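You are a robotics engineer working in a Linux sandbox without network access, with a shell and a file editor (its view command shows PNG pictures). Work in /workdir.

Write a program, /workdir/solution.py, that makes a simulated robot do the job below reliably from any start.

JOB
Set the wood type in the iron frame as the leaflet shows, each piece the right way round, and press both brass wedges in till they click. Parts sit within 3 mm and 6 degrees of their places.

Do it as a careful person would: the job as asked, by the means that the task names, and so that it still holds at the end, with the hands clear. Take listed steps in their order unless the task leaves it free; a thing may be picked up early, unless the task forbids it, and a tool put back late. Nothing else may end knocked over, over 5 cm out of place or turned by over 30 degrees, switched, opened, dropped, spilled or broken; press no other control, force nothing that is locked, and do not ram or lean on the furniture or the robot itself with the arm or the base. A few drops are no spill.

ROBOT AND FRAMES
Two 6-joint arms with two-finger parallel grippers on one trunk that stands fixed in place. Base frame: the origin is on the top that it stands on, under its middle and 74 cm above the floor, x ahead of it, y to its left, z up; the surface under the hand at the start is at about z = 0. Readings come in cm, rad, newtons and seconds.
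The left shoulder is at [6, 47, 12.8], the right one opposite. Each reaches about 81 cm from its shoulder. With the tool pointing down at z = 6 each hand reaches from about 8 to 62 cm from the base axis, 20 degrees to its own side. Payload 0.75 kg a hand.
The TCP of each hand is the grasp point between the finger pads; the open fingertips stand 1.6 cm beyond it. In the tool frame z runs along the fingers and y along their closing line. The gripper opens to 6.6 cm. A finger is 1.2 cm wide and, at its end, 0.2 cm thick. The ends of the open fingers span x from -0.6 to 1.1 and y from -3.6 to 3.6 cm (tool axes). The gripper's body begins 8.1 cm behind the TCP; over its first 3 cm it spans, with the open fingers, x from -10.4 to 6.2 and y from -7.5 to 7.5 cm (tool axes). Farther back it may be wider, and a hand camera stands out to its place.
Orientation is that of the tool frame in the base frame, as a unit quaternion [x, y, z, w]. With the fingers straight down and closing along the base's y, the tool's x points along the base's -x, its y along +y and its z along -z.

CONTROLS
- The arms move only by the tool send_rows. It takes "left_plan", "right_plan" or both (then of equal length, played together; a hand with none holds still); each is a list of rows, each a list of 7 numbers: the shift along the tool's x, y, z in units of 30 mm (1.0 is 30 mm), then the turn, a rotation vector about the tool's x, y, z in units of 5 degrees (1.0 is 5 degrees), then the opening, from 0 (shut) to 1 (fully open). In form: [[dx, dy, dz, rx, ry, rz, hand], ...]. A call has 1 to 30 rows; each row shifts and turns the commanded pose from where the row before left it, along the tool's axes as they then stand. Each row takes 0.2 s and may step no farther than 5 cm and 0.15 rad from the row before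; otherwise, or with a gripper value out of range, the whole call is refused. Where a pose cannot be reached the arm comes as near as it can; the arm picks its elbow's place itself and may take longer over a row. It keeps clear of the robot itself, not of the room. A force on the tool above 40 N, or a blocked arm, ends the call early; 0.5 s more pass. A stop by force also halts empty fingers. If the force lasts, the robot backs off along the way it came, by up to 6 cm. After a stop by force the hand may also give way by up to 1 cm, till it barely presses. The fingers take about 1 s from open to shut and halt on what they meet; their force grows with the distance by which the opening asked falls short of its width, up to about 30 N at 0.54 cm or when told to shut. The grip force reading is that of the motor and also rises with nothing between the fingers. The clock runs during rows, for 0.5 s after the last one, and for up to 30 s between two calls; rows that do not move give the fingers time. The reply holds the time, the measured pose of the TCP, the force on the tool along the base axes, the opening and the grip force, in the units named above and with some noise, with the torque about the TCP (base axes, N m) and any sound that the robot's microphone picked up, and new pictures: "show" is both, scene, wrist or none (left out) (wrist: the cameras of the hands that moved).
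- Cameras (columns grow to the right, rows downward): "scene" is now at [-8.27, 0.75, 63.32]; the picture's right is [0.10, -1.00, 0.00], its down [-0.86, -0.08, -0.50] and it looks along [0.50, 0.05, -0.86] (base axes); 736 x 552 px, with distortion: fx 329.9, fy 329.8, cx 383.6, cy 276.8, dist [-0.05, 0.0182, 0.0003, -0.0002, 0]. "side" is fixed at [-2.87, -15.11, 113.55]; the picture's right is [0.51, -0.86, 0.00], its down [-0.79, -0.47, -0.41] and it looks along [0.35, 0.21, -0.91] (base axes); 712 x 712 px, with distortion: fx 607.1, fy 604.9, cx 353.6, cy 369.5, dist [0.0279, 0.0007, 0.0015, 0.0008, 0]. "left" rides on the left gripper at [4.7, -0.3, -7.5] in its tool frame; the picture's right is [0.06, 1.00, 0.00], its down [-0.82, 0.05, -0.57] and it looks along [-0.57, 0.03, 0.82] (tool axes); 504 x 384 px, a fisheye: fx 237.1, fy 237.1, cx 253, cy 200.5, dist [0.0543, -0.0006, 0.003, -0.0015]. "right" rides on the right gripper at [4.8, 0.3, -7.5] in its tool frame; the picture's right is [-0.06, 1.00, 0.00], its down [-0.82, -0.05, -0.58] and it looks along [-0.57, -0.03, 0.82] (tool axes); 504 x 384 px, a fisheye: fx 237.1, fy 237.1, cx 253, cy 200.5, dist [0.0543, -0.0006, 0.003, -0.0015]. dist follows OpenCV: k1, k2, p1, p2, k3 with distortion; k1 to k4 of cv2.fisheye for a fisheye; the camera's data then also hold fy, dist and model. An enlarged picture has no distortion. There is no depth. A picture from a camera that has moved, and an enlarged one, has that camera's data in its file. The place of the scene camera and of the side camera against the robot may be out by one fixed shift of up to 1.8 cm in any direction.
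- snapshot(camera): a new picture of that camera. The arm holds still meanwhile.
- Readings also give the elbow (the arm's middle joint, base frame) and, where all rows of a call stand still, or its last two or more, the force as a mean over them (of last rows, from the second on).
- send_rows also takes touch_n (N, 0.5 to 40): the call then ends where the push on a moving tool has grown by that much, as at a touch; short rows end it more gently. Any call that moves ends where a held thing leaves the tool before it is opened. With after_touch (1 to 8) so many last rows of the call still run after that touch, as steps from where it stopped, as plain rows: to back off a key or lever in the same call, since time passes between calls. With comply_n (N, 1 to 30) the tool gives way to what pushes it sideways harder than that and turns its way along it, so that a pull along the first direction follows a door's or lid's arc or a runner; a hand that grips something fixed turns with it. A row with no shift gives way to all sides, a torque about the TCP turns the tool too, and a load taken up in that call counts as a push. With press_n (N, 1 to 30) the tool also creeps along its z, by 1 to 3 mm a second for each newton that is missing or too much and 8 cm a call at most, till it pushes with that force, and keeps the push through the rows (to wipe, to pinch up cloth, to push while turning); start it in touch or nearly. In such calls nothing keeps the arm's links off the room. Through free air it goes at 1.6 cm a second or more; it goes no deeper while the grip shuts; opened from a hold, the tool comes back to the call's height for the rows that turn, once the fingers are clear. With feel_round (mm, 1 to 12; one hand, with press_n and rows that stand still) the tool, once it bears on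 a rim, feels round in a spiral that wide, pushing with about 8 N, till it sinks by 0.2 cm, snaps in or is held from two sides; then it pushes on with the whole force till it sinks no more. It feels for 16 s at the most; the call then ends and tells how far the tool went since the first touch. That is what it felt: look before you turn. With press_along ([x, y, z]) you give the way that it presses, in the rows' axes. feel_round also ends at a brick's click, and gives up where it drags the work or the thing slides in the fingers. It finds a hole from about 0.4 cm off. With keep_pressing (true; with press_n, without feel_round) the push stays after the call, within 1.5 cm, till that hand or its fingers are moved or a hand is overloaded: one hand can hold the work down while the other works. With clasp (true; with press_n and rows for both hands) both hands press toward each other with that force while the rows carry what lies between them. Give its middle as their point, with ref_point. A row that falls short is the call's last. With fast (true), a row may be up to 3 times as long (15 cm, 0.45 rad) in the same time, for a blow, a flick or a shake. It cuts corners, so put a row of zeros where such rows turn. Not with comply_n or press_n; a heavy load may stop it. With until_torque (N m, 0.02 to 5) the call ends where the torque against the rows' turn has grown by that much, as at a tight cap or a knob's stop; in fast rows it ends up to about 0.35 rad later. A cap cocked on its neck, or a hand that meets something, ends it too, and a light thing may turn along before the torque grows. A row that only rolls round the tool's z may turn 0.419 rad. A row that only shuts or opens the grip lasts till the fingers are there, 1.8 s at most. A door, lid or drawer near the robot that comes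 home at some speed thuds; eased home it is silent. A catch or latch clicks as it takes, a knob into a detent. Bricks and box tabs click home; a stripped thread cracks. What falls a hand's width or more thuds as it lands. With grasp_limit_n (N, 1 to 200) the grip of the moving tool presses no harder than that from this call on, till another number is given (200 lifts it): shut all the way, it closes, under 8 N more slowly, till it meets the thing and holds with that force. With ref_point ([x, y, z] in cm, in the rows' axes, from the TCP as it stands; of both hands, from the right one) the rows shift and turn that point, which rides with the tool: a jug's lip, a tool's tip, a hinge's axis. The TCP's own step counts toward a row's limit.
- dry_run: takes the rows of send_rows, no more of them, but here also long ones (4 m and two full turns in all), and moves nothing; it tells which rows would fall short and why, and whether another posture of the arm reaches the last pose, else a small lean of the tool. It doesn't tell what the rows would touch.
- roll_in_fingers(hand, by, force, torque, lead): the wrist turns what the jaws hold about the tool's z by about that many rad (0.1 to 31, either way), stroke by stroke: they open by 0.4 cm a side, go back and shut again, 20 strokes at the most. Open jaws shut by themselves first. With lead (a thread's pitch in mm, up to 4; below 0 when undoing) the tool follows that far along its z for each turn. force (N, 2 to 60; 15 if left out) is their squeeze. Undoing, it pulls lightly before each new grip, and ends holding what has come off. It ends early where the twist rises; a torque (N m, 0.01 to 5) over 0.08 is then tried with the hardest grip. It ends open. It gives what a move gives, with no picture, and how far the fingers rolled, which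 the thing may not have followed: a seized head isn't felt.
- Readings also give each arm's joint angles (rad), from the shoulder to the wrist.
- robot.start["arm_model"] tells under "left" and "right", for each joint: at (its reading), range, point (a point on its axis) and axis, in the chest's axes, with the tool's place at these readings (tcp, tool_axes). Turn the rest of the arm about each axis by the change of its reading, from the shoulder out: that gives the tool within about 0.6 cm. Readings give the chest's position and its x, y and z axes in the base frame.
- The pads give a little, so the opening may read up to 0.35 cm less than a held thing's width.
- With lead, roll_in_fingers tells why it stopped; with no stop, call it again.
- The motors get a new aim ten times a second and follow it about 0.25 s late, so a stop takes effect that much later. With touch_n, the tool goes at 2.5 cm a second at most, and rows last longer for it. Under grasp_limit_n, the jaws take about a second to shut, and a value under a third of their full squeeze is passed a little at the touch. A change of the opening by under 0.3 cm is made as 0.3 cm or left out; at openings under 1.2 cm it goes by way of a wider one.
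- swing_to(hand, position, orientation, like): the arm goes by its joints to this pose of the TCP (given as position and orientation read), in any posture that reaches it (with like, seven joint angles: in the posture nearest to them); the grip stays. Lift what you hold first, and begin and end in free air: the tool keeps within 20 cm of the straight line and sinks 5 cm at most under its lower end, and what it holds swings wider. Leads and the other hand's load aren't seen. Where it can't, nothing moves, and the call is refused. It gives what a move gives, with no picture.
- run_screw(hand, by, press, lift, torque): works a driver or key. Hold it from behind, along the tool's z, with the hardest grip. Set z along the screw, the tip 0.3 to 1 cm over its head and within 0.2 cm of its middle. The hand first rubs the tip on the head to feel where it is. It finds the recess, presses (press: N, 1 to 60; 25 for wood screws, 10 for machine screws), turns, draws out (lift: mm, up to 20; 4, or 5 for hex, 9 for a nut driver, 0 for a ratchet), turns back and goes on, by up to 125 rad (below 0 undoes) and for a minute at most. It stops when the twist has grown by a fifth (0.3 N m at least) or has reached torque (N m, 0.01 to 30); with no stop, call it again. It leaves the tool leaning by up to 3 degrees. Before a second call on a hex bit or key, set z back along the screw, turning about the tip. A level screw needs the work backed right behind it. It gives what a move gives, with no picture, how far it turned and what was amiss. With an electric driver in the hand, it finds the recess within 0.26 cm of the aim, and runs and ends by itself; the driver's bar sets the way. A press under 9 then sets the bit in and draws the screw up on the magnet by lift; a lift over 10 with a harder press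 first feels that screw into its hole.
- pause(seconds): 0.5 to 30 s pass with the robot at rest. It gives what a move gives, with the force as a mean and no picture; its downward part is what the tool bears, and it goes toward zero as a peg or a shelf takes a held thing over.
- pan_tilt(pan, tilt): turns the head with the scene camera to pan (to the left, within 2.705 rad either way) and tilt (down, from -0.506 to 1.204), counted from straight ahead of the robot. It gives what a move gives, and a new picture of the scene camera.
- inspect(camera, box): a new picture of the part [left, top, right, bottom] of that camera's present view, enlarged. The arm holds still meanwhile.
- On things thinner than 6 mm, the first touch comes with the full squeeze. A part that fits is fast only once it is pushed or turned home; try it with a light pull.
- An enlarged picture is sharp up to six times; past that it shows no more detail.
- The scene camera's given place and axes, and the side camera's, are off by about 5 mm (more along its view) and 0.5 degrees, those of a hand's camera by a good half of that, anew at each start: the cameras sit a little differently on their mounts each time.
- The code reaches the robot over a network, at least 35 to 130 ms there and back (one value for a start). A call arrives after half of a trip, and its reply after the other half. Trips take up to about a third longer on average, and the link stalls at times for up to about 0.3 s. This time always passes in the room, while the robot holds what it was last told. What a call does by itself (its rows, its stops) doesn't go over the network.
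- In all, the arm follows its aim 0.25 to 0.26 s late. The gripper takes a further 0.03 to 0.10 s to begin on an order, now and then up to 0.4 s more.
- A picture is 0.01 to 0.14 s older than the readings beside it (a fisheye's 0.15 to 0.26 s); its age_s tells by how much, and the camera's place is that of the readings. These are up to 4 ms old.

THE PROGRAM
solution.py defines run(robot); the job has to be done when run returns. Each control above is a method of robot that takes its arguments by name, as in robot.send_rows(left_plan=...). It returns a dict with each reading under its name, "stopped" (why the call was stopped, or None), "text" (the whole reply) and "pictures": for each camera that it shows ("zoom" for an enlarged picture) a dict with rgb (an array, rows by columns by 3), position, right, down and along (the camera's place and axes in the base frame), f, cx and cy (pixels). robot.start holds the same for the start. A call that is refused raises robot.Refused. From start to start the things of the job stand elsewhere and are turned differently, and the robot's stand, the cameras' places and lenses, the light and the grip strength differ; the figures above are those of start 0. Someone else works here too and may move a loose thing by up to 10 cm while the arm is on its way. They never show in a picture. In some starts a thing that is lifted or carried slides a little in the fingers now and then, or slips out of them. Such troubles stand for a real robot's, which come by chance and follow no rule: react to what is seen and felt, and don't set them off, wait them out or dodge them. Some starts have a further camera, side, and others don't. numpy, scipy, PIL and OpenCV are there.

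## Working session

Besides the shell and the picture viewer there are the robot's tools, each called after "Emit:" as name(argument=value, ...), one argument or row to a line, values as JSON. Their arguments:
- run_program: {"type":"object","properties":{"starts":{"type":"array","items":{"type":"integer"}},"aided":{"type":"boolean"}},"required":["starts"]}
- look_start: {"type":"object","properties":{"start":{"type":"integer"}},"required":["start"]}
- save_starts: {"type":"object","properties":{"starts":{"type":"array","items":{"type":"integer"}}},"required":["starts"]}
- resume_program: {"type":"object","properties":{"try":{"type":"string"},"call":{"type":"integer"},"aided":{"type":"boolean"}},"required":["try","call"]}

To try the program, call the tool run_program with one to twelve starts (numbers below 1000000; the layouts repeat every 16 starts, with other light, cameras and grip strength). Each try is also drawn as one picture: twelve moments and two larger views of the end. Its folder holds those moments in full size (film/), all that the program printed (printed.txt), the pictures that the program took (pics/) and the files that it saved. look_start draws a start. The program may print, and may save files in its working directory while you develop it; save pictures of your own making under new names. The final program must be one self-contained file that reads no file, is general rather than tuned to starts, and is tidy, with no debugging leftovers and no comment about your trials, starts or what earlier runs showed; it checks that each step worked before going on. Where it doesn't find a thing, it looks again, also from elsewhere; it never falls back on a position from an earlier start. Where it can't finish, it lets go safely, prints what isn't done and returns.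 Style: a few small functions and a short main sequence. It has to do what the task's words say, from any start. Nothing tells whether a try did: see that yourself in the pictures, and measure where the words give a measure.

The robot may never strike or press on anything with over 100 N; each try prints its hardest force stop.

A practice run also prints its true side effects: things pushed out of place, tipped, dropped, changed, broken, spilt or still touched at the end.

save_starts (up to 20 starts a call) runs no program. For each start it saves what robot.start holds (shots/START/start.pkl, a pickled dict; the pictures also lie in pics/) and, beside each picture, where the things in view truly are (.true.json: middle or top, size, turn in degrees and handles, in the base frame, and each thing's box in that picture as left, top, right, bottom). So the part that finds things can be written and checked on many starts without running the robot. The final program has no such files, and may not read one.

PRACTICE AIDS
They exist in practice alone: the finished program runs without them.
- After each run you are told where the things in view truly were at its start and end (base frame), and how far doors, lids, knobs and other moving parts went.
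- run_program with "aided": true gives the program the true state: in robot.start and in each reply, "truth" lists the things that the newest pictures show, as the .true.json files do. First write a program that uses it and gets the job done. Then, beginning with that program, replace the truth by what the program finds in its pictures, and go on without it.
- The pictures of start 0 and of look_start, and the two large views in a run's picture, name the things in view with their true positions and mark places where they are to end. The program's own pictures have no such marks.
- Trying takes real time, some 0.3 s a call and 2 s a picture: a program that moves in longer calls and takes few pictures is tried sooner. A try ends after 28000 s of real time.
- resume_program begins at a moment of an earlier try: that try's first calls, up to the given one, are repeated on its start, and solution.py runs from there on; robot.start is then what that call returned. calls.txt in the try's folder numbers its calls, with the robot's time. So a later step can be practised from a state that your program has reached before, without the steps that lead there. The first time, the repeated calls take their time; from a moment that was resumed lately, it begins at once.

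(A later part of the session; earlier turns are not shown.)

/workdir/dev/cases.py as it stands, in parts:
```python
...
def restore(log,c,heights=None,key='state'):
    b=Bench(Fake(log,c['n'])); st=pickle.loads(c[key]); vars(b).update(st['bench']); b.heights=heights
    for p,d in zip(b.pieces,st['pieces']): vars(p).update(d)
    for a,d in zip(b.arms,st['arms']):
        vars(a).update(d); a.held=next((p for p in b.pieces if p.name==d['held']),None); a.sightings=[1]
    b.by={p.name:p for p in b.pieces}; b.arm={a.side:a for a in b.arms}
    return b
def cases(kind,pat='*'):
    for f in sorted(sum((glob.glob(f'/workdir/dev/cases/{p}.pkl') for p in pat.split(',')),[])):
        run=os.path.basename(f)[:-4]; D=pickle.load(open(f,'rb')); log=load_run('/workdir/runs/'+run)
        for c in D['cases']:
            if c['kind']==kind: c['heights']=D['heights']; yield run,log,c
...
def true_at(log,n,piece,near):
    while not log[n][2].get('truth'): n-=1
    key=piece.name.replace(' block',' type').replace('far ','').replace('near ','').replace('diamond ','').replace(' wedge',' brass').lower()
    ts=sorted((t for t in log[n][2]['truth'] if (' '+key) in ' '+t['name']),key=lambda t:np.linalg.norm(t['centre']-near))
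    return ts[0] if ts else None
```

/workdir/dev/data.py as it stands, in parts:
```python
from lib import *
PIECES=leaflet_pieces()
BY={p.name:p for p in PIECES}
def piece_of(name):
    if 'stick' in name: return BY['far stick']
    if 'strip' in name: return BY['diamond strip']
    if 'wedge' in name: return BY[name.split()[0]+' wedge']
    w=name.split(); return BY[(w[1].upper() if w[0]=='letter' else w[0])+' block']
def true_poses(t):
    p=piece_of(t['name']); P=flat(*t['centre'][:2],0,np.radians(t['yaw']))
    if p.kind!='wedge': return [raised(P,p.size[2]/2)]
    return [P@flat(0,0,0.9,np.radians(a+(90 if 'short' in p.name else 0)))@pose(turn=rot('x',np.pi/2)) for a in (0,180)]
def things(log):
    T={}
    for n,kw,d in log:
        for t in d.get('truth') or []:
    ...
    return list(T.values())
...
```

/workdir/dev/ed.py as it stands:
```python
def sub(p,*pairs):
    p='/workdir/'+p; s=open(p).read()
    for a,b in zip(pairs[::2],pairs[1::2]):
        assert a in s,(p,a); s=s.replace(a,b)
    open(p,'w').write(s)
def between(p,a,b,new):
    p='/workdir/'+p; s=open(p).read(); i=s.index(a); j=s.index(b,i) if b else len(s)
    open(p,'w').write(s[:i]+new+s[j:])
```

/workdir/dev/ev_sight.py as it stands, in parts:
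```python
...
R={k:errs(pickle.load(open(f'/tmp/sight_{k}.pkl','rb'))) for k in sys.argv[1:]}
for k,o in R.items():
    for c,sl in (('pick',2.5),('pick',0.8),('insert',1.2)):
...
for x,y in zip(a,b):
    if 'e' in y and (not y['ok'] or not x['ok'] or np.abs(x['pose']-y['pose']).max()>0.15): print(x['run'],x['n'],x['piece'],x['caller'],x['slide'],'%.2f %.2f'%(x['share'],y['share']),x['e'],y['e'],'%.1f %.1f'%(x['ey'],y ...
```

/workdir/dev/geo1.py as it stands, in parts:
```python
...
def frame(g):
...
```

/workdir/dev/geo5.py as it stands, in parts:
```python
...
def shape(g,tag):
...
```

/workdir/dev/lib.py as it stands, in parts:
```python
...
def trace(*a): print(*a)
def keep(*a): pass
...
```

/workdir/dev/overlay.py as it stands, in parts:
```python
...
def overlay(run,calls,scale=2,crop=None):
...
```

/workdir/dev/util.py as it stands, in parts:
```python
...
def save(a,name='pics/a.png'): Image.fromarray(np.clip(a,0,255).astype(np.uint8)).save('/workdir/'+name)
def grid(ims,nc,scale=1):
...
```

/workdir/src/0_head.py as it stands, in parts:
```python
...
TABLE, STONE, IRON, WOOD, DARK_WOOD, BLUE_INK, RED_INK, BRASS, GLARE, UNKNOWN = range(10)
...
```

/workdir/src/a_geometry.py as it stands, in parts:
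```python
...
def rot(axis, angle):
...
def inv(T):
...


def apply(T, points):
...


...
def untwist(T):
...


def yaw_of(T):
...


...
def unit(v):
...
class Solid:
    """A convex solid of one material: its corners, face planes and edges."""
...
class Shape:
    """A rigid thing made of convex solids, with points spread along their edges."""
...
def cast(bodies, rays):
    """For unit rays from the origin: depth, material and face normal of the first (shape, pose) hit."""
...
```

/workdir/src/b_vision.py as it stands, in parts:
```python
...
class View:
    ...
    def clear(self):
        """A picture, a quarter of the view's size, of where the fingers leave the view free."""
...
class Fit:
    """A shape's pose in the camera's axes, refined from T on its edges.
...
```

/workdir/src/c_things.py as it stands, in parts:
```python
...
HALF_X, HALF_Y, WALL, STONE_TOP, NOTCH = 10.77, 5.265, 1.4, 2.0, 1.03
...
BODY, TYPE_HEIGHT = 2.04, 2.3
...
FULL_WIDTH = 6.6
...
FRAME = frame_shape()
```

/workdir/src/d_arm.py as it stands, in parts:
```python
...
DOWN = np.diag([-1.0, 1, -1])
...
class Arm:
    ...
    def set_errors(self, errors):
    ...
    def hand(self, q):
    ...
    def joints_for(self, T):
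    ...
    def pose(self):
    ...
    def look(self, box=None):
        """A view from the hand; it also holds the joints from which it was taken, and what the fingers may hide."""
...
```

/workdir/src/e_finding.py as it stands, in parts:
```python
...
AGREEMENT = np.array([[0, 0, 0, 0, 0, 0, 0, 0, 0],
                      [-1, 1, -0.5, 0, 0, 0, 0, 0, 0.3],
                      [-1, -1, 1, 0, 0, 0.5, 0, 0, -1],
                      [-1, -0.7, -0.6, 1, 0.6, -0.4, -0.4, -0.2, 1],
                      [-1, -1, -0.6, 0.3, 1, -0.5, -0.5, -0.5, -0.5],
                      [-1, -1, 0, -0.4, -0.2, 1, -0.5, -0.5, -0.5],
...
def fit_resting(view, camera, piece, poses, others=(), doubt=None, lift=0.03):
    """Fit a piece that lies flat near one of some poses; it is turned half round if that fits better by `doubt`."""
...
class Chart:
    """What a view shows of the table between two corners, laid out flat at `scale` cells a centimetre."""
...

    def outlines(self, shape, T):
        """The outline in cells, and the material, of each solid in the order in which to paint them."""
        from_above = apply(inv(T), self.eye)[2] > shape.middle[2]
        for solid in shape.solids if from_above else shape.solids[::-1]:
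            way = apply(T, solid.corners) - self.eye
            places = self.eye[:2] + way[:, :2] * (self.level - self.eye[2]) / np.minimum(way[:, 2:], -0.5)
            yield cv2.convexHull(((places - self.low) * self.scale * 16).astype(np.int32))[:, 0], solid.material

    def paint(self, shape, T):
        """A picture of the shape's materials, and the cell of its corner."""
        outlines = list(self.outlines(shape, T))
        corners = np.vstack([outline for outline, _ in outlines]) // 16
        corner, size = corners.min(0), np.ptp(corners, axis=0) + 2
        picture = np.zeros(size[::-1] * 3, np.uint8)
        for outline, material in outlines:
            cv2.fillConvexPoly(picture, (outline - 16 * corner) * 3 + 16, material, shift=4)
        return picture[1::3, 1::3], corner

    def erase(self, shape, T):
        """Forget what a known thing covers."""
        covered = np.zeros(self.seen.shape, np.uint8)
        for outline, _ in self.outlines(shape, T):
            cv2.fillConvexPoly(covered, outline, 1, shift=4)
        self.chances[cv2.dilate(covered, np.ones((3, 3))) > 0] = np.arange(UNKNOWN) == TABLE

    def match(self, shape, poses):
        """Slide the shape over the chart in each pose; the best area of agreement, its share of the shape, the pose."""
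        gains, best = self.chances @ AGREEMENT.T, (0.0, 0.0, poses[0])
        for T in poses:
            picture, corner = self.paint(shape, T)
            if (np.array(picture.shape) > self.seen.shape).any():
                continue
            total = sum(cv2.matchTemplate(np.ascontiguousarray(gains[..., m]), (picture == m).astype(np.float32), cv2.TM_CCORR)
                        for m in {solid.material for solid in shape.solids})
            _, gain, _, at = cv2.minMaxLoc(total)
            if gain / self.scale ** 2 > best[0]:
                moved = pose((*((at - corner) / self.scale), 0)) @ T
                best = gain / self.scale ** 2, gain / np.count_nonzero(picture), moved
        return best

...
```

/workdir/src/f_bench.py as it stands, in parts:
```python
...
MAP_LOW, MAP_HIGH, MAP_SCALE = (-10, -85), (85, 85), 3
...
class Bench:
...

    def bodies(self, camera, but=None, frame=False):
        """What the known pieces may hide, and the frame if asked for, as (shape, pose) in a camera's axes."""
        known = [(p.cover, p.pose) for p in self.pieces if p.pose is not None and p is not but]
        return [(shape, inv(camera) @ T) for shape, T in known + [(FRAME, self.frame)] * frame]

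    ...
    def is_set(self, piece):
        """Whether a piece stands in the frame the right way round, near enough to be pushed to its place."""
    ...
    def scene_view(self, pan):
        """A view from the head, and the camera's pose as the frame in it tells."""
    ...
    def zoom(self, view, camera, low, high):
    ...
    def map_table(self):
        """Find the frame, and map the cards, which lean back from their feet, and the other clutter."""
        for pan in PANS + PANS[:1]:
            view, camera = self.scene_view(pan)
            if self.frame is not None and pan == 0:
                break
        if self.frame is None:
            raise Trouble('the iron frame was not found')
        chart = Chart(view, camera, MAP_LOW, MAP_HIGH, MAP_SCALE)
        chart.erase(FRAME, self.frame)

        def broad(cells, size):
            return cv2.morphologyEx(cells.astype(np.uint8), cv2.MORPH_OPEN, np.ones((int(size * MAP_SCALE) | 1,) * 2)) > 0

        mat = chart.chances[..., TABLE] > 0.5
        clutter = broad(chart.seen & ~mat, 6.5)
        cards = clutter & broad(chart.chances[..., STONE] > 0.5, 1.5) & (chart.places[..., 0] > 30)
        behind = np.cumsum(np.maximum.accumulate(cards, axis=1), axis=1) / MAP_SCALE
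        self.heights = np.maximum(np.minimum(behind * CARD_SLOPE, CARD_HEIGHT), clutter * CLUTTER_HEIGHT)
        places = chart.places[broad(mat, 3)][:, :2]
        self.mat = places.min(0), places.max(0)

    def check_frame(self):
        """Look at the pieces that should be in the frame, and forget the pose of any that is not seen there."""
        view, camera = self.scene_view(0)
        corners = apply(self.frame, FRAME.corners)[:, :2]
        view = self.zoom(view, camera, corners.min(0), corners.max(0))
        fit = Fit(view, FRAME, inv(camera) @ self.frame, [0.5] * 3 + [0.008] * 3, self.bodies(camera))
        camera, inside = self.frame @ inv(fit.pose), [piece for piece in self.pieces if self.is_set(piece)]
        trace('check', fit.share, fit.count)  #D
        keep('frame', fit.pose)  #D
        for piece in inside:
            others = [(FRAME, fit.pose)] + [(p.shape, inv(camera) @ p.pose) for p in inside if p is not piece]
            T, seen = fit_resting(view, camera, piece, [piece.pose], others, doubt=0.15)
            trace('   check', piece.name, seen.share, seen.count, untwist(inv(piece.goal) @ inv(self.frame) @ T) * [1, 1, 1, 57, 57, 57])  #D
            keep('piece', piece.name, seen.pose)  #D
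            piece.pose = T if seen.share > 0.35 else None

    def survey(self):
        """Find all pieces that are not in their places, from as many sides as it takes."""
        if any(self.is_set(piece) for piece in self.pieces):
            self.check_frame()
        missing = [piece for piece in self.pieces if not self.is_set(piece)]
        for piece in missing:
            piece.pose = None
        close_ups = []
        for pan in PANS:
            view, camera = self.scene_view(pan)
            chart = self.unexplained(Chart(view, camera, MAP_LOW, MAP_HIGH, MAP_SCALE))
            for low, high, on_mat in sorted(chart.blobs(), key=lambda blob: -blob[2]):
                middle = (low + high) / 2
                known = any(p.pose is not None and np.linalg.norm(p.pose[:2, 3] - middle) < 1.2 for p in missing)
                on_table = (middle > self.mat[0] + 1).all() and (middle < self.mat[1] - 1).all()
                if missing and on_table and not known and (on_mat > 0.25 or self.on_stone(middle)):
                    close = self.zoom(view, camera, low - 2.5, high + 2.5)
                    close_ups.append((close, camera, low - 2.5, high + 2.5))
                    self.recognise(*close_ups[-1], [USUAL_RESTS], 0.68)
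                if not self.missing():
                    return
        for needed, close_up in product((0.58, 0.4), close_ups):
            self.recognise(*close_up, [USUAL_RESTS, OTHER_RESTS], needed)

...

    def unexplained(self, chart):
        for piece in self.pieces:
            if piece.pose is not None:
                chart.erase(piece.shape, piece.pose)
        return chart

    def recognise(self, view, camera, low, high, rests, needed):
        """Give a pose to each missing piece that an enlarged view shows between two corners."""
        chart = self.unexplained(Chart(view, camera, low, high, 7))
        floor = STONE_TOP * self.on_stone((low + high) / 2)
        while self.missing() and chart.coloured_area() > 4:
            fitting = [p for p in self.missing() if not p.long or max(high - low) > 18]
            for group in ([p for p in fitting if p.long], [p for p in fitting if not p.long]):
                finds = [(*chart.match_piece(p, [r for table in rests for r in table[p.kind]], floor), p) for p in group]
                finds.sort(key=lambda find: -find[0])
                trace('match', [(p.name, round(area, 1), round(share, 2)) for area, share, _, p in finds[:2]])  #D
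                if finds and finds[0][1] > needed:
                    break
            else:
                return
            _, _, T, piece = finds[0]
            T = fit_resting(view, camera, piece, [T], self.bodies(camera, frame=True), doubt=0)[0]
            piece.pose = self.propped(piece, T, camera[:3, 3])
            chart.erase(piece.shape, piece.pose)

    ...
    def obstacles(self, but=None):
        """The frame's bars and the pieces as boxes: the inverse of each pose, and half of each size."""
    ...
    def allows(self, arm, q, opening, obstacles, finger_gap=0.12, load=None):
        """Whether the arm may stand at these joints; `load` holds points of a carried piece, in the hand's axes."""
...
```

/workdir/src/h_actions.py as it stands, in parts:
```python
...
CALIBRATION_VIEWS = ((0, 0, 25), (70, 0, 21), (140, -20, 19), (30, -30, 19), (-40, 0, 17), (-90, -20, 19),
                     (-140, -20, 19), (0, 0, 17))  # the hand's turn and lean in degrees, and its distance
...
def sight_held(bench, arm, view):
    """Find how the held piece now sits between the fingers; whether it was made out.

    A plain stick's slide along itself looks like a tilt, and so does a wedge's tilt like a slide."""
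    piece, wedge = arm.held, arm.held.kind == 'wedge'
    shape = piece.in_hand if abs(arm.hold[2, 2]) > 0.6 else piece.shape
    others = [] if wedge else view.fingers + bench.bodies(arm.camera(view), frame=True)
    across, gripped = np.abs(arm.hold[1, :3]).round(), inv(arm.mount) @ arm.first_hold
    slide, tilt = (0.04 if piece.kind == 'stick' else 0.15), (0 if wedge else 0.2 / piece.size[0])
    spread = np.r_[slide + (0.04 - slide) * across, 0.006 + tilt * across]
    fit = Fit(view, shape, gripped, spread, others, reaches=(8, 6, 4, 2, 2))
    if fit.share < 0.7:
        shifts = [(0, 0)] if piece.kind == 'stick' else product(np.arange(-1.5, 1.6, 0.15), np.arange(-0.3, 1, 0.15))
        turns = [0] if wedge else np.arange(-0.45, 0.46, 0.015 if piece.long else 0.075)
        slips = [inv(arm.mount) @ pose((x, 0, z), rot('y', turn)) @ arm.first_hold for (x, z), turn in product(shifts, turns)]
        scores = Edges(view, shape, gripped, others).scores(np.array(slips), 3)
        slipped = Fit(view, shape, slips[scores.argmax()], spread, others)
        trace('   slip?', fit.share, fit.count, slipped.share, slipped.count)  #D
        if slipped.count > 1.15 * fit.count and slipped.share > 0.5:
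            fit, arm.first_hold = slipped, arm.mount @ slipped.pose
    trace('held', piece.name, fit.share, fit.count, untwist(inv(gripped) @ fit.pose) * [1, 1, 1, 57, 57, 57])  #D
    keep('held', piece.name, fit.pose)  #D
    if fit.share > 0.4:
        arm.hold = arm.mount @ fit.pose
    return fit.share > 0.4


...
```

```bash
cd /workdir/dev && cat > t_tmp.py <<'E'
from cases import *
for run,log,c in cases('survey','017_start9'):
    if 'after' not in c: continue
    b=restore(log,c,c['heights'],'after'); print(b.frame[:3,3],np.degrees(yaw_of(b.frame)))
    arm=b.arms[0]; arm.set_errors(np.zeros(18))
    spot = b.frame[:3, 3] + 5 * unit((arm.shoulder - b.frame[:3, 3]) * (1, 1, 0))
    inward = math.atan2(*(spot - arm.shoulder)[1::-1])
    for yaw, lean, distance in CALIBRATION_VIEWS:
        turn = rot('z', inward + np.radians(yaw)) @ DOWN @ rot('y', -np.radians(lean))
        T = pose(spot - turn @ (arm.mount[:3, 3] + distance * arm.mount[:3, 2]), turn)
        print(yaw,lean,distance,T[:3,3],arm.joints_for(T),b.allows(arm, arm.joints_for(T), FULL_WIDTH, b.obstacles(), finger_gap=1.5))
    break
E
python t_tmp.py; cd ..; for r in runs/016_* runs/017_*; do echo -n "$r "; for s in left right; do grep -B30 -m$([ $s = left ] && echo 1 || echo 2) errors $r/trace.txt | tail -31 | awk -v s=$s '$3=="frame" && $4==s {c[$1]++} END {m=0; for (k in c) if (c[k]>m) m=c[k]; printf "%s %d  ", s, m-1}'; done; echo; done
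```

```text
[ 34.44 -16.6    2.  ] -89.62180766272463
0 0 25 [27.76 -3.13 13.34] [-1.16  0.8   0.59  0.    1.75 -0.01] True
70 0 21 [ 24.72 -13.04  10.07] [-1.26  1.08  0.2   0.    1.86 -1.33] False
140 -20 19 [ 31.67 -15.98  10.29] [-1.11  1.1   0.2  -0.23  1.58 -2.43] False
30 -30 19 [ 30.15 -10.88  10.86] [-1.09  1.15  0.2  -0.29  2.25 -0.6 ] False
-40 0 17 [33.59 -6.71  6.79] [-1.1   1.12  0.2   0.    1.82  0.75] False
-90 -20 19 [ 35.88 -10.05  10.29] [-1.21  1.11  0.2   0.36  1.84  1.61] False
-140 -20 19 [ 36.16 -13.43  10.29] [-1.19  1.1   0.2   0.23  1.58  2.44] False
0 0 17 [29.89 -7.19  6.79] [-1.16  1.12  0.2   0.    1.83 -0.01] False
runs/016_start5 left 8  right 8  
runs/016_start6 left 8  right 8  
runs/016_start7 left 8  right 7  
runs/016_start8 left 7  right 8  
runs/017_start10 left 8  right 7  
runs/017_start11 left 8  right 8  
runs/017_start12 left 8  right 8  
runs/017_start13 left 8  right 8  
runs/017_start14 left 7  right 8  
runs/017_start15 left 7  right 8  
runs/017_start17 left 7  right 8  
runs/017_start9 left -1  right -1  
```

```bash
cd /workdir/dev && python - <<'E'
from ed import *
between('src/e_finding.py','    def outlines(self','    def match(self','''    def paint(self, shape, T):
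        """A picture of the shape's materials, and the cell of its corner."""
        outlines = []
        for solid in shape.solids if apply(inv(T), self.eye)[2] > shape.middle[2] else shape.solids[::-1]:
            way = apply(T, solid.corners) - self.eye
            places = self.eye[:2] + way[:, :2] * (self.level - self.eye[2]) / np.minimum(way[:, 2:], -0.5)
            outlines.append((cv2.convexHull(((places - self.low) * self.scale * 16).astype(np.int32))[:, 0], solid.material))
        corners = np.vstack([outline for outline, _ in outlines]) // 16
        corner, size = corners.min(0), np.ptp(corners, axis=0) + 2
        picture = np.zeros(size[::-1] * 3, np.uint8)
        for outline, material in outlines:
            cv2.fillConvexPoly(picture, (outline - 16 * corner) * 3 + 16, material, shift=4)
        return picture[1::3, 1::3], corner

    def compare(self, bodies):
        """For each cell, how far off the first of some bodies is, and how well its material agrees with the view."""
        rays = unit(self.places.reshape(-1, 3) - self.eye)
        depth, material, _ = cast([(shape, pose(-self.eye) @ T) for shape, T in bodies], rays)
        return depth.reshape(self.seen.shape), (AGREEMENT[material].reshape(self.chances.shape) * self.chances).sum(-1)

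    def blank(self, bodies):
        """Blank out what known bodies account for."""
        depth, agreement = self.compare(bodies)
        covered, cell = np.isfinite(depth), np.ones((3, 3))
        odd = cv2.morphologyEx((covered & (agreement < 0.25)).astype(np.uint8), cv2.MORPH_OPEN, cell)
        self.chances[cv2.dilate(covered.astype(np.uint8), cell) > odd] = 0
        return self

''')
sub('src/f_bench.py','''        chart = Chart(view, camera, MAP_LOW, MAP_HIGH, MAP_SCALE)
        chart.erase(FRAME, self.frame)
''','''        chart = Chart(view, camera, MAP_LOW, MAP_HIGH, MAP_SCALE).blank(self.known())
''','''        mat = chart.chances[..., TABLE] > 0.5
        clutter = broad(chart.seen & ~mat, 6.5)
''','''        clutter = broad(chart.chances[..., STONE:].sum(-1) > 0.5, 6.5)
''','broad(mat, 3)','broad(chart.chances[..., TABLE] > 0.5, 3)',
'self.unexplained(Chart(view, camera, MAP_LOW, MAP_HIGH, MAP_SCALE))','Chart(view, camera, MAP_LOW, MAP_HIGH, MAP_SCALE).blank(self.known())',
'self.unexplained(Chart(view, camera, low, high, 7))','Chart(view, camera, low, high, 7).blank(self.known())',
'chart.erase(piece.shape, piece.pose)\n\n    def propped','chart.blank([(piece.shape, piece.pose)])\n\n    def propped',
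'''    def bodies(self, camera''','''    def known(self, but=None):
        """The frame and the pieces that have been found, as (shape, pose)."""
        return [(FRAME, self.frame)] + [(p.shape, p.pose) for p in self.pieces if p.pose is not None and p is not but]

    def bodies(self, camera''')
between('src/f_bench.py','    def unexplained(','    def recognise(','')
between('src/f_bench.py','    def check_frame(','    def survey(','''    def check_frame(self):
        """Look at the pieces that should be in the frame, and forget the pose of any that is not seen there."""
        view, camera = self.scene_view(0)
        corners = apply(self.frame, FRAME.corners)[:, :2]
        view = self.zoom(view, camera, corners.min(0), corners.max(0))
        fit = Fit(view, FRAME, inv(camera) @ self.frame, [0.5] * 3 + [0.008] * 3, self.bodies(camera))
        camera, inside = self.frame @ inv(fit.pose), [piece for piece in self.pieces if self.is_set(piece)]
        trace('check', fit.share, fit.count)  #D
        keep('frame', fit.pose)  #D
        for piece in sorted(inside, key=lambda piece: piece.kind == 'stick'):
            others = [(shape, inv(camera) @ T) for shape, T in self.known(but=piece)]
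            piece.pose, seen = fit_resting(view, camera, piece, [piece.pose], others, doubt=0.15)
            piece.share = seen.share  #D
            keep('piece', piece.name, seen.pose)  #D
        chart = Chart(view, camera, corners.min(0), corners.max(0), 7, level=STONE_TOP + BODY)
        depth, agreement = chart.compare(self.known())
        for piece in inside:
            shown = np.isfinite(depth) & (chart.compare([(piece.shape, piece.pose)])[0] == depth)
            trace('   check', piece.name, piece.share, agreement[shown].mean(), untwist(inv(piece.goal) @ inv(self.frame) @ piece.pose) * [1, 1, 1, 57, 57, 57])  #D
            if agreement[shown].sum() <= 0.4 * shown.sum():
                piece.pose = None
        return view, camera, corners.min(0), corners.max(0)

''')
E
cat > t_check.py <<'E'
from cases import *
rows=[]
def tr(*a):
    if a[0]=='   check': rows.append((mode,run,c['n'],*a[1:]))
lib.trace=tr
import lib
rng=np.random.default_rng(0)
for run,log,c in cases('check_frame'):
    for mode in ('real','absent','swap','flip'):
        b=restore(log,c,c['heights']); inside=[p for p in b.pieces if b.is_set(p)]; bl=[p for p in inside if p.kind=='block']
        if mode=='absent':
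            x=[p for p in b.pieces if p not in inside][:1]
            for p in x: p.pose=b.frame@p.seat; p.pose[2,3]=STONE_TOP+p.goal[2,3]
        elif mode=='swap':
            if len(bl)<5: continue
            i=rng.integers(1,len(bl)-1); x=bl[i:i+2]; x[0].shape,x[1].shape=x[1].shape,x[0].shape
        elif mode=='flip':
            x=[p for p in bl if not p.symmetric]
            for p in x: p.shape=Shape([Solid(s.corners*(-1,-1,1),s.material) for s in p.shape.solids],0.131)
        else: x=inside
        if not x: continue
        k=len(rows); b.check_frame(); rows[k:]=[r+(b.is_set(b.by[r[3]]),) for r in rows[k:] if r[3] in [p.name for p in x]]
pickle.dump(rows,open('/tmp/check.pkl','wb'))
for mode in ('real','absent','swap','flip'):
    for name in sorted({r[3] for r in rows}):
        rs=[r for r in rows if r[0]==mode and r[3]==name]
        if rs: print(mode,name,len(rs),'set',sum(r[-1] for r in rs),'edge',np.percentile([r[4] for r in rs],[0,50,100]),'agree',np.percentile([r[5] for r in rs],[0,50,100]))
for r in rows:
    if r[0]=='real' and r[2]>505 and (np.abs(r[6][:3]).max()>0.15 or abs((r[6][5]+90)%180-90)>2): print(*r[1:4],r[6])
E
export OMP_NUM_THREADS=1 OPENBLAS_NUM_THREADS=1; time python t_check.py
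```

```text
real A block 20 set 20 edge [0.77 0.89 0.96] agree [0.87 0.89 0.91]
real H block 13 set 13 edge [0.8  0.87 0.98] agree [0.74 0.89 0.94]
real K block 20 set 20 edge [0.77 0.85 0.95] agree [0.83 0.87 0.9 ]
real N block 20 set 20 edge [0.7  0.79 0.89] agree [0.68 0.77 0.89]
real S block 21 set 21 edge [0.83 0.93 0.95] agree [0.8  0.83 0.85]
real T block 12 set 12 edge [0.73 0.89 0.98] agree [0.83 0.91 0.93]
real diamond strip 28 set 28 edge [0.9  0.95 0.99] agree [0.88 0.91 0.96]
real far stick 26 set 26 edge [0.52 0.92 1.  ] agree [0.92 0.97 0.99]
real heart block 10 set 10 edge [0.81 0.95 0.98] agree [0.96 0.96 0.97]
real long wedge 9 set 9 edge [0.8  0.86 0.93] agree [0.94 0.95 0.99]
real near stick 22 set 22 edge [0.71 0.79 0.97] agree [0.96 0.97 0.98]
real short wedge 9 set 9 edge [0.55 0.86 0.95] agree [0.92 0.95 0.99]
real star block 21 set 21 edge [0.59 0.9  0.93] agree [0.94 0.96 0.97]
absent H block 7 set 7 edge [0.75 0.81 0.82] agree [0.89 0.92 0.93]
absent K block 1 set 0 edge [0.36 0.36 0.36] agree [-0.39 -0.39 -0.39]
absent T block 1 set 0 edge [0.17 0.17 0.17] agree [-0.37 -0.37 -0.37]
absent far stick 2 set 0 edge [0.05 0.15 0.24] agree [-0.95 -0.89 -0.84]
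absent heart block 2 set 0 edge [0.18 0.2  0.22] agree [-0.51 -0.41 -0.32]
absent long wedge 1 set 0 edge [0.27 0.27 0.27] agree [-0.35 -0.35 -0.35]
absent near stick 4 set 0 edge [0.38 0.39 0.39] agree [-0.96 -0.95 -0.95]
absent star block 1 set 0 edge [0.12 0.12 0.12] agree [-0.35 -0.35 -0.35]
swap A block 10 set 1 edge [0.14 0.23 0.32] agree [0.33 0.36 0.56]
swap H block 5 set 0 edge [0.22 0.32 0.37] agree [0.32 0.38 0.42]
swap K block 7 set 7 edge [0.23 0.31 0.54] agree [0.49 0.53 0.65]
swap N block 8 set 6 edge [0.24 0.39 0.52] agree [0.39 0.53 0.65]
swap S block 4 set 4 edge [0.3  0.31 0.36] agree [0.42 0.45 0.48]
swap T block 3 set 0 edge [0.21 0.22 0.25] agree [0.34 0.35 0.37]
swap heart block 3 set 0 edge [0.23 0.29 0.38] agree [0.29 0.3  0.32]
flip A block 20 set 0 edge [0.77 0.89 0.96] agree [0.87 0.89 0.91]
flip K block 20 set 0 edge [0.77 0.85 0.95] agree [0.83 0.87 0.9 ]
flip T block 12 set 0 edge [0.73 0.89 0.98] agree [0.83 0.91 0.93]
flip heart block 10 set 0 edge [0.81 0.95 0.98] agree [0.96 0.96 0.97]
flip star block 21 set 0 edge [0.59 0.9  0.93] agree [0.94 0.96 0.97]
016_start5 554 far stick [-0.02  0.48 -0.01  0.    0.    0.18]
016_start5 554 heart block [-0.16  0.01 -0.   -0.    0.   -0.13]
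016_start6 608 heart block [-0.16 -0.   -0.   -0.    0.    0.06]
016_start7 524 heart block [-0.19 -0.02  0.    0.    0.   -0.11]
016_start7 524 short wedge [  0.01   0.18   0.    -0.     0.   175.4 ]
016_start8 564 heart block [-0.15  0.03  0.    0.    0.    0.15]
017_start11 611 heart block [-0.16  0.02 -0.    0.    0.   -0.05]
017_start13 515 short wedge [ -0.01   0.06   0.     0.    -0.   177.67]
017_start17 564 far stick [-0.06  0.55 -0.   -0.    0.   -1.27]
real	5m33.268s
user	5m35.255s
sys	0m1.697s
```

```bash
cd /workdir/dev && cat > t_held.py <<'E'
from cases import *
out=[]; last={}
def tr(*a):
    if a[0]=='held': last['share']=a[2]
lib.trace=tr
carry={}
for run,log,c in cases('sight_held',sys.argv[2] if len(sys.argv)>2 else '*'):
    b=restore(log,c); arm=b.arm[c['arm']]; p=arm.held
    n=c['n']
    while log[n][0]!='snapshot': n-=1
    b.robot.n=n-1; view=arm.look()
    key=(run,p.name,p.moves)
    if key in carry and n-carry[key][0]<8: arm.first_hold,arm.hold=carry[key][1:]
    r=sight_held(b,arm,view); carry[key]=(n,arm.first_hold,arm.hold)
    T=arm.hand(view.joints)@arm.hold
    out.append(dict(run=run,n=n,piece=p.name,caller='insert',slide=0,ok=r,share=last['share'],pose=T,true=true_at(log,n,p,T[:3,3]),frame=b.frame))
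pickle.dump(out,open(f'/tmp/sight_{sys.argv[1]}.pkl','wb'))
E
cat > ev_held.py <<'E'
src=open('ev_sight.py').read(); exec(src[:src.index('for k,o in R')])
for k,o in R.items():
    for kind in ('block','stick','strip','wedge'):
        xs=[x for x in o if kind in x['piece'] and 'e' in x]
        for x in xs: x['et']=np.degrees(np.arccos(np.abs(x['pose'][2,:3]).max()))-x['true']['tilt']
        sh=np.array([x['share'] for x in xs]); e=np.array([np.linalg.norm(x['e'][:2]) for x in xs if x['ok']])
        print(k,kind,len(xs),'fail',sum(not x['ok'] for x in xs),'share',np.percentile(sh,[0,5,50]),'err',np.percentile(e,[50,95,100]),'z',np.percentile([x['e'][2] for x in xs if x['ok']],[0,5,50,95,100]),'tilt',np.percentile([abs(x['et']) for x in xs if x['ok']],[50,95,100]))
a,b=list(R.values())[0],list(R.values())[-1]
for x,y in zip(a,b):
    if 'e' in y and (not y['ok'] or not x['ok'] or np.abs(x['pose']-y['pose']).max()>0.2): print(x['run'],x['n'],x['piece'],'%.2f %.2f'%(x['share'],y['share']),x['e'],y['e'],'%.1f %.1f'%(x['et'],y['et']))
E
export OMP_NUM_THREADS=1 OPENBLAS_NUM_THREADS=1; python t_held.py hold; python - <<'E'
from ed import *
sub('src/h_actions.py','''    slide, tilt = (0.04 if piece.kind == 'stick' else 0.15), (0 if wedge else 0.2 / piece.size[0])
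    spread = np.r_[slide + (0.04 - slide) * across, 0.006 + tilt * across]
''','''    plain, tilt = piece.kind == 'stick', 0 if wedge else 0.2 / piece.size[0]
    spread = np.r_[np.where(across + (plain, 0, 0), 0.04, 0.15), 0.006 + tilt * across]
''','''        shifts = [(0, 0)] if piece.kind == 'stick' else product(np.arange(-1.5, 1.6, 0.15), np.arange(-0.3, 1, 0.15))
''','''        shifts = product([0] if plain else np.arange(-1.5, 1.6, 0.15), np.arange(-0.3, 1, 0.15))
''')
E
python t_held.py hnew; python ev_held.py hold hnew
```

```text
hold block 181 fail 0 share [0.55 0.64 0.82] err [0.06 0.22 0.87] z [-0.76 -0.19 -0.01  0.22  0.4 ] tilt [ 0.75  5.45 24.79]
hold stick 53 fail 0 share [0.62 0.64 0.82] err [0.4  0.78 0.99] z [-0.14 -0.08  0.16  0.7   0.88] tilt [1.05 3.33 3.66]
hold strip 22 fail 0 share [0.6  0.62 0.76] err [0.06 0.12 0.13] z [-0.19 -0.16 -0.08 -0.03 -0.02] tilt [0.35 0.6  0.89]
hold wedge 42 fail 0 share [0.57 0.64 0.76] err [0.07 0.21 0.3 ] z [-0.23 -0.    0.13  0.32  0.37] tilt [ 0.64 88.66 90.63]
hnew block 181 fail 0 share [0.55 0.64 0.82] err [0.06 0.22 0.87] z [-0.76 -0.19 -0.01  0.22  0.4 ] tilt [ 0.75  5.45 24.79]
hnew stick 53 fail 0 share [0.58 0.62 0.82] err [0.4  0.78 0.98] z [-0.47 -0.06  0.14  0.54  0.68] tilt [0.9  2.3  3.95]
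hnew strip 22 fail 0 share [0.6  0.62 0.76] err [0.06 0.11 0.12] z [-0.19 -0.16 -0.08 -0.03 -0.02] tilt [0.35 0.6  0.89]
hnew wedge 42 fail 0 share [0.57 0.64 0.76] err [0.07 0.21 0.3 ] z [-0.23 -0.    0.13  0.32  0.37] tilt [ 0.64 88.66 90.63]
016_start6 128 far stick 0.89 0.97 [-0.05  0.04  0.35] [-0.05  0.02  0.07] 0.8 -0.0
016_start7 120 far stick 0.82 0.85 [ 0.06  0.19 -0.12] [ 0.04  0.41 -0.47] -3.5 -2.4
016_start7 124 far stick 0.83 0.81 [-0.13  0.18 -0.14] [-0.14  0.46 -0.39] 0.7 0.3
017_start11 148 near stick 0.63 0.70 [-0.07 -0.99  0.78] [-0.01 -0.98  0.54] 0.6 -4.0
017_start11 159 near stick 0.81 0.78 [-0.08 -0.02  0.71] [-0.03 -0.01  0.5 ] -3.2 2.1
017_start11 193 near stick 0.76 0.85 [-0.01 -0.16  0.55] [-0.   -0.08  0.33] 3.0 0.2
017_start13 143 near stick 0.72 0.75 [ 0.02 -0.64  0.26] [-0.02 -0.61  0.54] -1.2 0.4
017_start15 175 near stick 0.72 0.76 [ 0.03 -0.71  0.21] [ 0.01 -0.68  0.46] 1.0 0.2
```

```bash
cd /workdir/dev && cat >> ev_held.py <<'E'
print('worst')
for y in b:
    if 'e' in y and 'wedge' not in y['piece'] and (abs(y['e'][2])>0.33 or abs(y['et'])>5): print(y['run'],y['n'],y['piece'],'%.2f'%y['share'],y['e'],'%.1f'%y['et'],y['true']['tilt'])
E
python ev_held.py hnew | sed -n '/worst/,$p'
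```

```text
worst
016_start5 299 N block 0.59 [-0.02  0.68 -0.61] 20.3 1
016_start5 423 heart block 0.85 [-0.04  0.24 -0.04] 9.2 0
016_start5 427 heart block 0.91 [-0.03  0.21  0.03] -9.0 10
016_start6 113 far stick 0.99 [-0.03  0.79  0.39] -1.1 7
016_start6 117 far stick 0.91 [-0.02  0.75  0.35] -1.3 7
016_start6 206 star block 0.77 [0.03 0.04 0.34] -0.8 2
016_start6 401 heart block 0.94 [ 0.02 -0.02  0.38] 4.4 1
016_start6 407 heart block 0.96 [-0.02  0.03  0.4 ] -5.0 6
016_start7 120 far stick 0.85 [ 0.04  0.41 -0.47] -2.4 10
016_start7 124 far stick 0.81 [-0.14  0.46 -0.39] 0.3 3
016_start7 172 near stick 0.65 [0.04 0.43 0.34] -0.4 6
016_start7 340 H block 0.64 [ 0.02  0.87 -0.76] 24.8 1
016_start8 214 star block 0.70 [ 0.23 -0.18  0.36] -0.8 3
016_start8 293 N block 0.83 [-0.02  0.21 -0.33] 5.4 1
016_start8 299 N block 0.83 [ 0.02  0.23 -0.25] -6.7 7
017_start10 160 near stick 0.58 [-0.02  0.39  0.51] 1.3 6
017_start11 142 near stick 0.80 [-0.01 -0.95  0.68] -3.0 9
017_start11 148 near stick 0.70 [-0.01 -0.98  0.54] -4.0 5
017_start11 159 near stick 0.78 [-0.03 -0.01  0.5 ] 2.1 5
017_start11 161 near stick 0.76 [-0.07 -0.04  0.51] 2.2 9
017_start11 173 near stick 0.63 [-0.06  0.07  0.66] 0.1 7
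017_start11 179 near stick 0.62 [-0.1   0.06  0.45] 1.6 5
017_start11 193 near stick 0.85 [-0.   -0.08  0.33] 0.2 1
017_start11 470 heart block 0.74 [-0.06 -0.02  0.33] 1.0 1
017_start13 143 near stick 0.75 [-0.02 -0.61  0.54] 0.4 6
017_start13 336 H block 0.55 [ 0.01  0.63 -0.62] 17.3 1
017_start13 391 heart block 0.83 [0.03 0.13 0.23] 7.9 0
017_start15 175 near stick 0.76 [ 0.01 -0.68  0.46] 0.2 6
017_start15 253 K block 0.90 [-0.    0.14 -0.12] -5.7 6
017_start15 269 N block 0.82 [-0.02  0.19 -0.19] 5.2 0
017_start17 381 T block 0.73 [ 0.05 -0.36 -0.5 ] 10.8 2
```

```bash
cd /workdir/dev && python - <<'E'
from overlay import *
crop=(130,70,380,260)
ims=overlay('016_start5',[299,423],2,crop)+overlay('016_start7',[340],2,crop)+overlay('017_start13',[336],2,crop)+overlay('017_start17',[381],2,crop)+overlay('016_start6',[407],2,crop)
save(grid(ims,3))
E
cd ..; grep -v -e route -e settle runs/016_start7/trace.txt | grep -A8 '^\[340 ' | cut -c1-150|head -12
```

```text
[340 704]    slip? 0.61 91 0.28 50
[340 704] held H block 0.61 91 [ 0.14 -0.02  0.08 -0.01 -1.38  0.13]
[340 704] frame left 0.90 137 [-0.05 -0.04 -0.01  0.38 -0.18  0.15]
[343 709] touch [-0.04 -0.21  0.01] [ 0.54 -0.13  0.07] aim [0.6 0.  0. ] [ 0.8 -1.2  1.9] 1.02
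[343 709]    TRUE letter h type block [34.5, 0.4, 3.5] -90.00 tilt 1 true-believed [ 0.32 -1.39  0.03]
[344 710] touch [ 0.16  0.21 -0.04] [-0.15 -0.06 -0.1 ] aim [-0.25  0.    0.  ] [  7.5 -14.   -0.6] 1.07
[344 710]    TRUE letter h type block [34.6, 1.1, 3.4] -90.00 tilt 2 true-believed [ 0.31 -1.36  0.1 ]
[347 713] piece H block 0.59 90 [35.91  1.29  3.11] [-0.05 -0.13 -0.04]
[347 713] in frame H block [ -0.02  -0.53  -0.04   0.     0.   178.65]
[347 713]    TRUE letter h type block [34.5, 1.1, 3.2] -90.00 tilt 0 true-believed [ 0.19 -1.41  0.09]
[347 713] MOVE T block left final 0.72 5.80 11.00 11.00
```

View /workdir/pics/a.png

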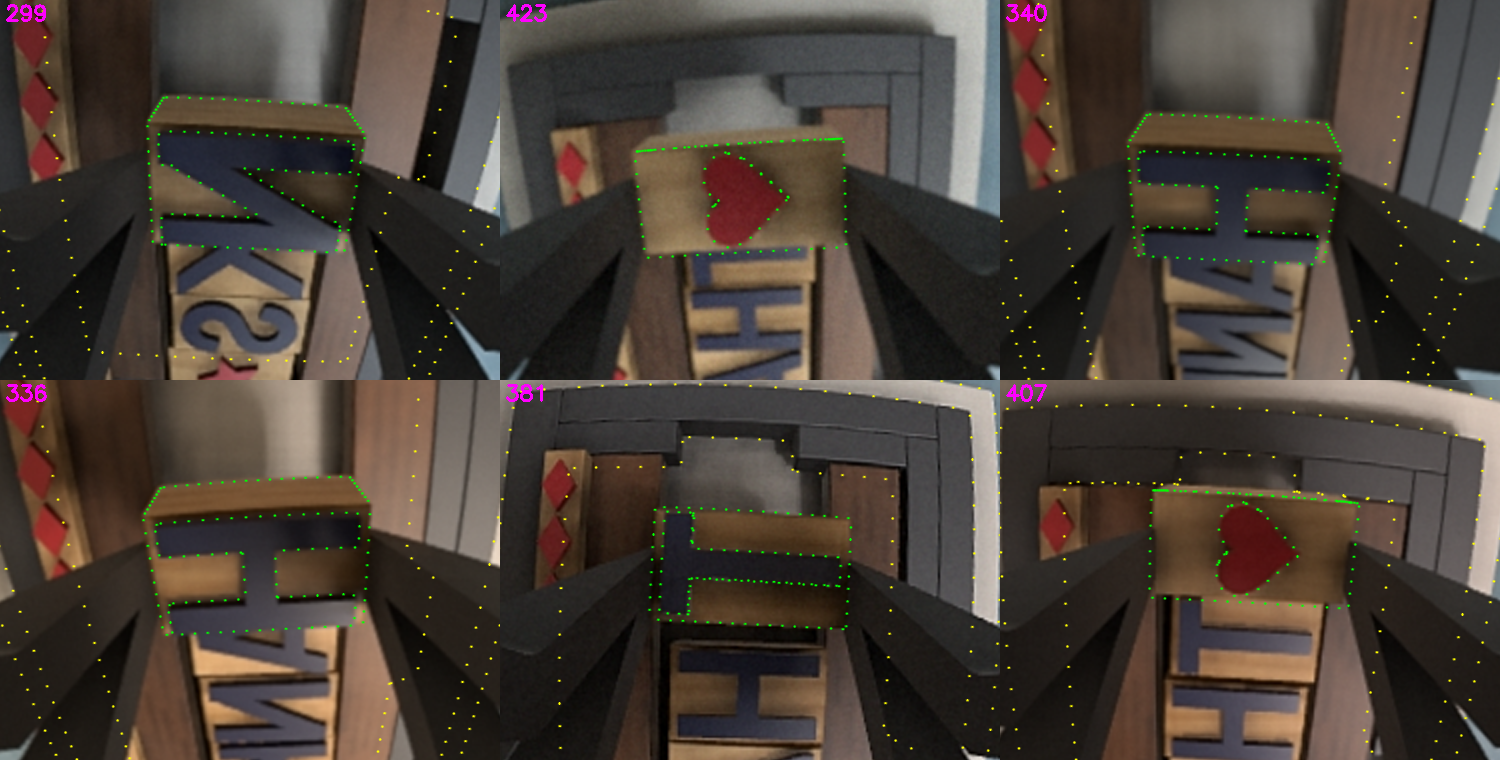

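```bash
cd /workdir/dev && cat > t_slip.py <<'E'
from cases import *
rng=np.random.default_rng(1); rows=[]; last={}
def tr(*a): last[a[0]]=a
lib.trace=tr
for k,(run,log,c) in enumerate(cases('sight_held',sys.argv[1] if len(sys.argv)>1 else '*')):
    b=restore(log,c); arm=b.arm[c['arm']]; p=arm.held
    if p.kind=='stick' and run=='017_start11': continue
    n=c['n']
    while log[n][0]!='snapshot': n-=1
    b.robot.n=n-1; view=arm.look()
    aft=restore(log,c,key='after').arm[c['arm']]; good,first=aft.hold,aft.first_hold
    for mode in ('none','slip'):
        arm.first_hold=arm.hold=first
        if mode=='slip':
            a=rng.choice([-1,1])*np.radians(rng.uniform(2,12) if p.long else rng.uniform(0,20) if p.kind=='block' else rng.uniform(0,6))
            S=pose((0 if p.kind=='stick' else rng.uniform(-.3,.3),0,rng.uniform(0,.7)),rot('y',a)); arm.first_hold=arm.hold=inv(S)@first
        last.clear(); r=sight_held(b,arm,view); d=untwist(inv(good)@arm.hold)
        rows.append((p.kind,mode,r,np.linalg.norm(d[:3]),np.degrees(np.linalg.norm(d[3:])),run,n,p.name,last.get('   slip?',[0]*5)[1:],last['held'][2],d))
pickle.dump(rows,open('/tmp/slip.pkl','wb'))
for kind in ('block','stick','strip','wedge'):
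    for mode in ('none','slip'):
        rs=[r for r in rows if r[:2]==(kind,mode)]
        print(kind,mode,len(rs),'unseen',sum(not r[2] for r in rs),'pos',np.percentile([r[3] for r in rs if r[2]],[50,90,97,100]),'ang',np.percentile([r[4] for r in rs if r[2]],[50,90,97,100]))
for r in rows:
    if r[2] and (r[3]>0.45 or r[4]>10): print(r[1],*r[5:8],np.array(r[8]),'%.2f'%r[9],r[10]*[1,1,1,57,57,57])
E
python - <<'E'
from ed import *
sub('src/h_actions.py','if slipped.count > 1.15 * fit.count and slipped.share > 0.5:','if slipped.count > fit.count and slipped.share > max(0.5, fit.share + 0.06):')
E
export OMP_NUM_THREADS=1 OPENBLAS_NUM_THREADS=1; time python t_slip.py
```

```text
block none 181 unseen 0 pos [0.   0.   0.   0.67] ang [ 0.    0.    0.   11.78]
block slip 181 unseen 0 pos [0.07 0.35 0.54 0.98] ang [ 0.21  4.46 14.96 20.21]
stick none 42 unseen 0 pos [0.05 0.15 0.27 0.29] ang [0.23 0.81 1.63 3.45]
stick slip 42 unseen 0 pos [0.24 0.49 0.61 0.68] ang [2.27 6.27 7.45 8.36]
strip none 22 unseen 0 pos [0. 0. 0. 0.] ang [0. 0. 0. 0.]
strip slip 22 unseen 0 pos [0.03 0.07 0.1  0.14] ang [0.23 0.45 0.75 1.09]
wedge none 42 unseen 0 pos [0.   0.06 0.59 0.67] ang [0.   0.04 0.13 0.32]
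wedge slip 42 unseen 0 pos [0.12 0.38 0.45 0.47] ang [2.14 5.07 5.56 6.01]
slip 016_start5 141 far stick [  0.57 135.     0.77 186.  ] 0.77 [-0.04  0.02 -0.49  0.02 -5.37 -0.52]
slip 016_start5 209 star block [0 0 0 0] 0.72 [-0.27 -0.01  0.47  0.02  1.24  0.02]
slip 016_start5 299 N block [  0.17  24.     0.56 122.  ] 0.56 [  0.6    0.02  -0.6    0.01 -18.39  -0.07]
slip 016_start5 427 heart block [0 0 0 0] 0.83 [ 0.02 -0.02  0.48  0.03  0.07 -0.04]
slip 016_start6 173 near stick [0 0 0 0] 0.72 [-0.09 -0.04  0.52  0.05 -2.95 -0.44]
slip 016_start6 204 star block [ 0.68 75.    0.85 98.  ] 0.85 [ 0.23  0.02 -0.5   0.04  2.29 -0.1 ]
slip 016_start6 206 star block [ 0.37 41.    0.78 94.  ] 0.78 [ 0.24  0.02 -0.49 -0.02  1.78 -0.03]
slip 016_start7 172 near stick [  0.48 113.     0.59 141.  ] 0.59 [-0.11  0.01  0.44 -0.01 -2.58  0.11]
slip 016_start7 447 long wedge [  0.7  145.     0.67 140.  ] 0.70 [ 0.01  0.07  0.45 -2.5   0.05  0.06]
slip 016_start8 107 far stick [  0.61 120.     0.55 111.  ] 0.61 [ 0.13 -0.09  0.66  0.13  7.56  0.29]
slip 016_start8 210 star block [0 0 0 0] 0.70 [  0.16   0.     0.42  -0.01 -11.94   0.04]
slip 017_start11 470 heart block [0 0 0 0] 0.74 [-0.14  0.01  0.53 -0.01  9.14 -0.  ]
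none 017_start11 586 short wedge [  0.66 106.     0.76 122.  ] 0.76 [-0.05 -0.17 -0.48 -0.01 -0.    0.05]
none 017_start11 588 short wedge [  0.58  93.     0.79 127.  ] 0.79 [-0.03 -0.25 -0.56  0.06 -0.02  0.09]
slip 017_start13 336 H block [  0.4   57.     0.55 111.  ] 0.55 [  0.65  -0.03  -0.73   0.01 -16.32  -0.1 ]
slip 017_start13 355 T block [0 0 0 0] 0.82 [-0.19 -0.03  0.31  0.02 15.33  0.04]
slip 017_start13 361 T block [0 0 0 0] 0.84 [-0.16 -0.04  0.33  0.01 14.42  0.14]
none 017_start13 493 short wedge [  0.64 103.     0.72 115.  ] 0.72 [-0.02 -0.25 -0.62  0.1  -0.    0.3 ]
slip 017_start14 111 far stick [0 0 0 0] 0.83 [ 0.08 -0.04  0.49  0.04  6.25  0.27]
slip 017_start14 238 K block [  0.51 113.     0.42  95.  ] 0.51 [ 0.01 -0.06  0.51  0.05 15.18  0.03]
slip 017_start15 118 far stick [  0.62 143.     0.72 168.  ] 0.72 [-0.01  0.02 -0.63  0.01 -2.44 -0.05]
slip 017_start15 231 S block [  0.19  40.     0.63 125.  ] 0.63 [-0.49  0.02 -0.43 -0.1  16.05 -0.13]
slip 017_start15 350 H block [  0.55  85.     0.68 160.  ] 0.68 [-0.69  0.04 -0.58 -0.   20.11  0.02]
none 017_start17 381 T block [  0.66 120.     0.73 154.  ] 0.73 [  0.28   0.05  -0.6   -0.04 -11.71  -0.06]
none 017_start17 484 long wedge [  0.7  145.     0.84 175.  ] 0.84 [ 0.02 -0.07 -0.5   0.02 -0.05 -0.11]
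slip 017_start17 529 short wedge [  0.66 106.     0.82 131.  ] 0.82 [-0.04 -0.23 -0.41 -4.48 -0.02  0.02]
real	1m10.449s
user	1m9.657s
sys	0m1.222s
```

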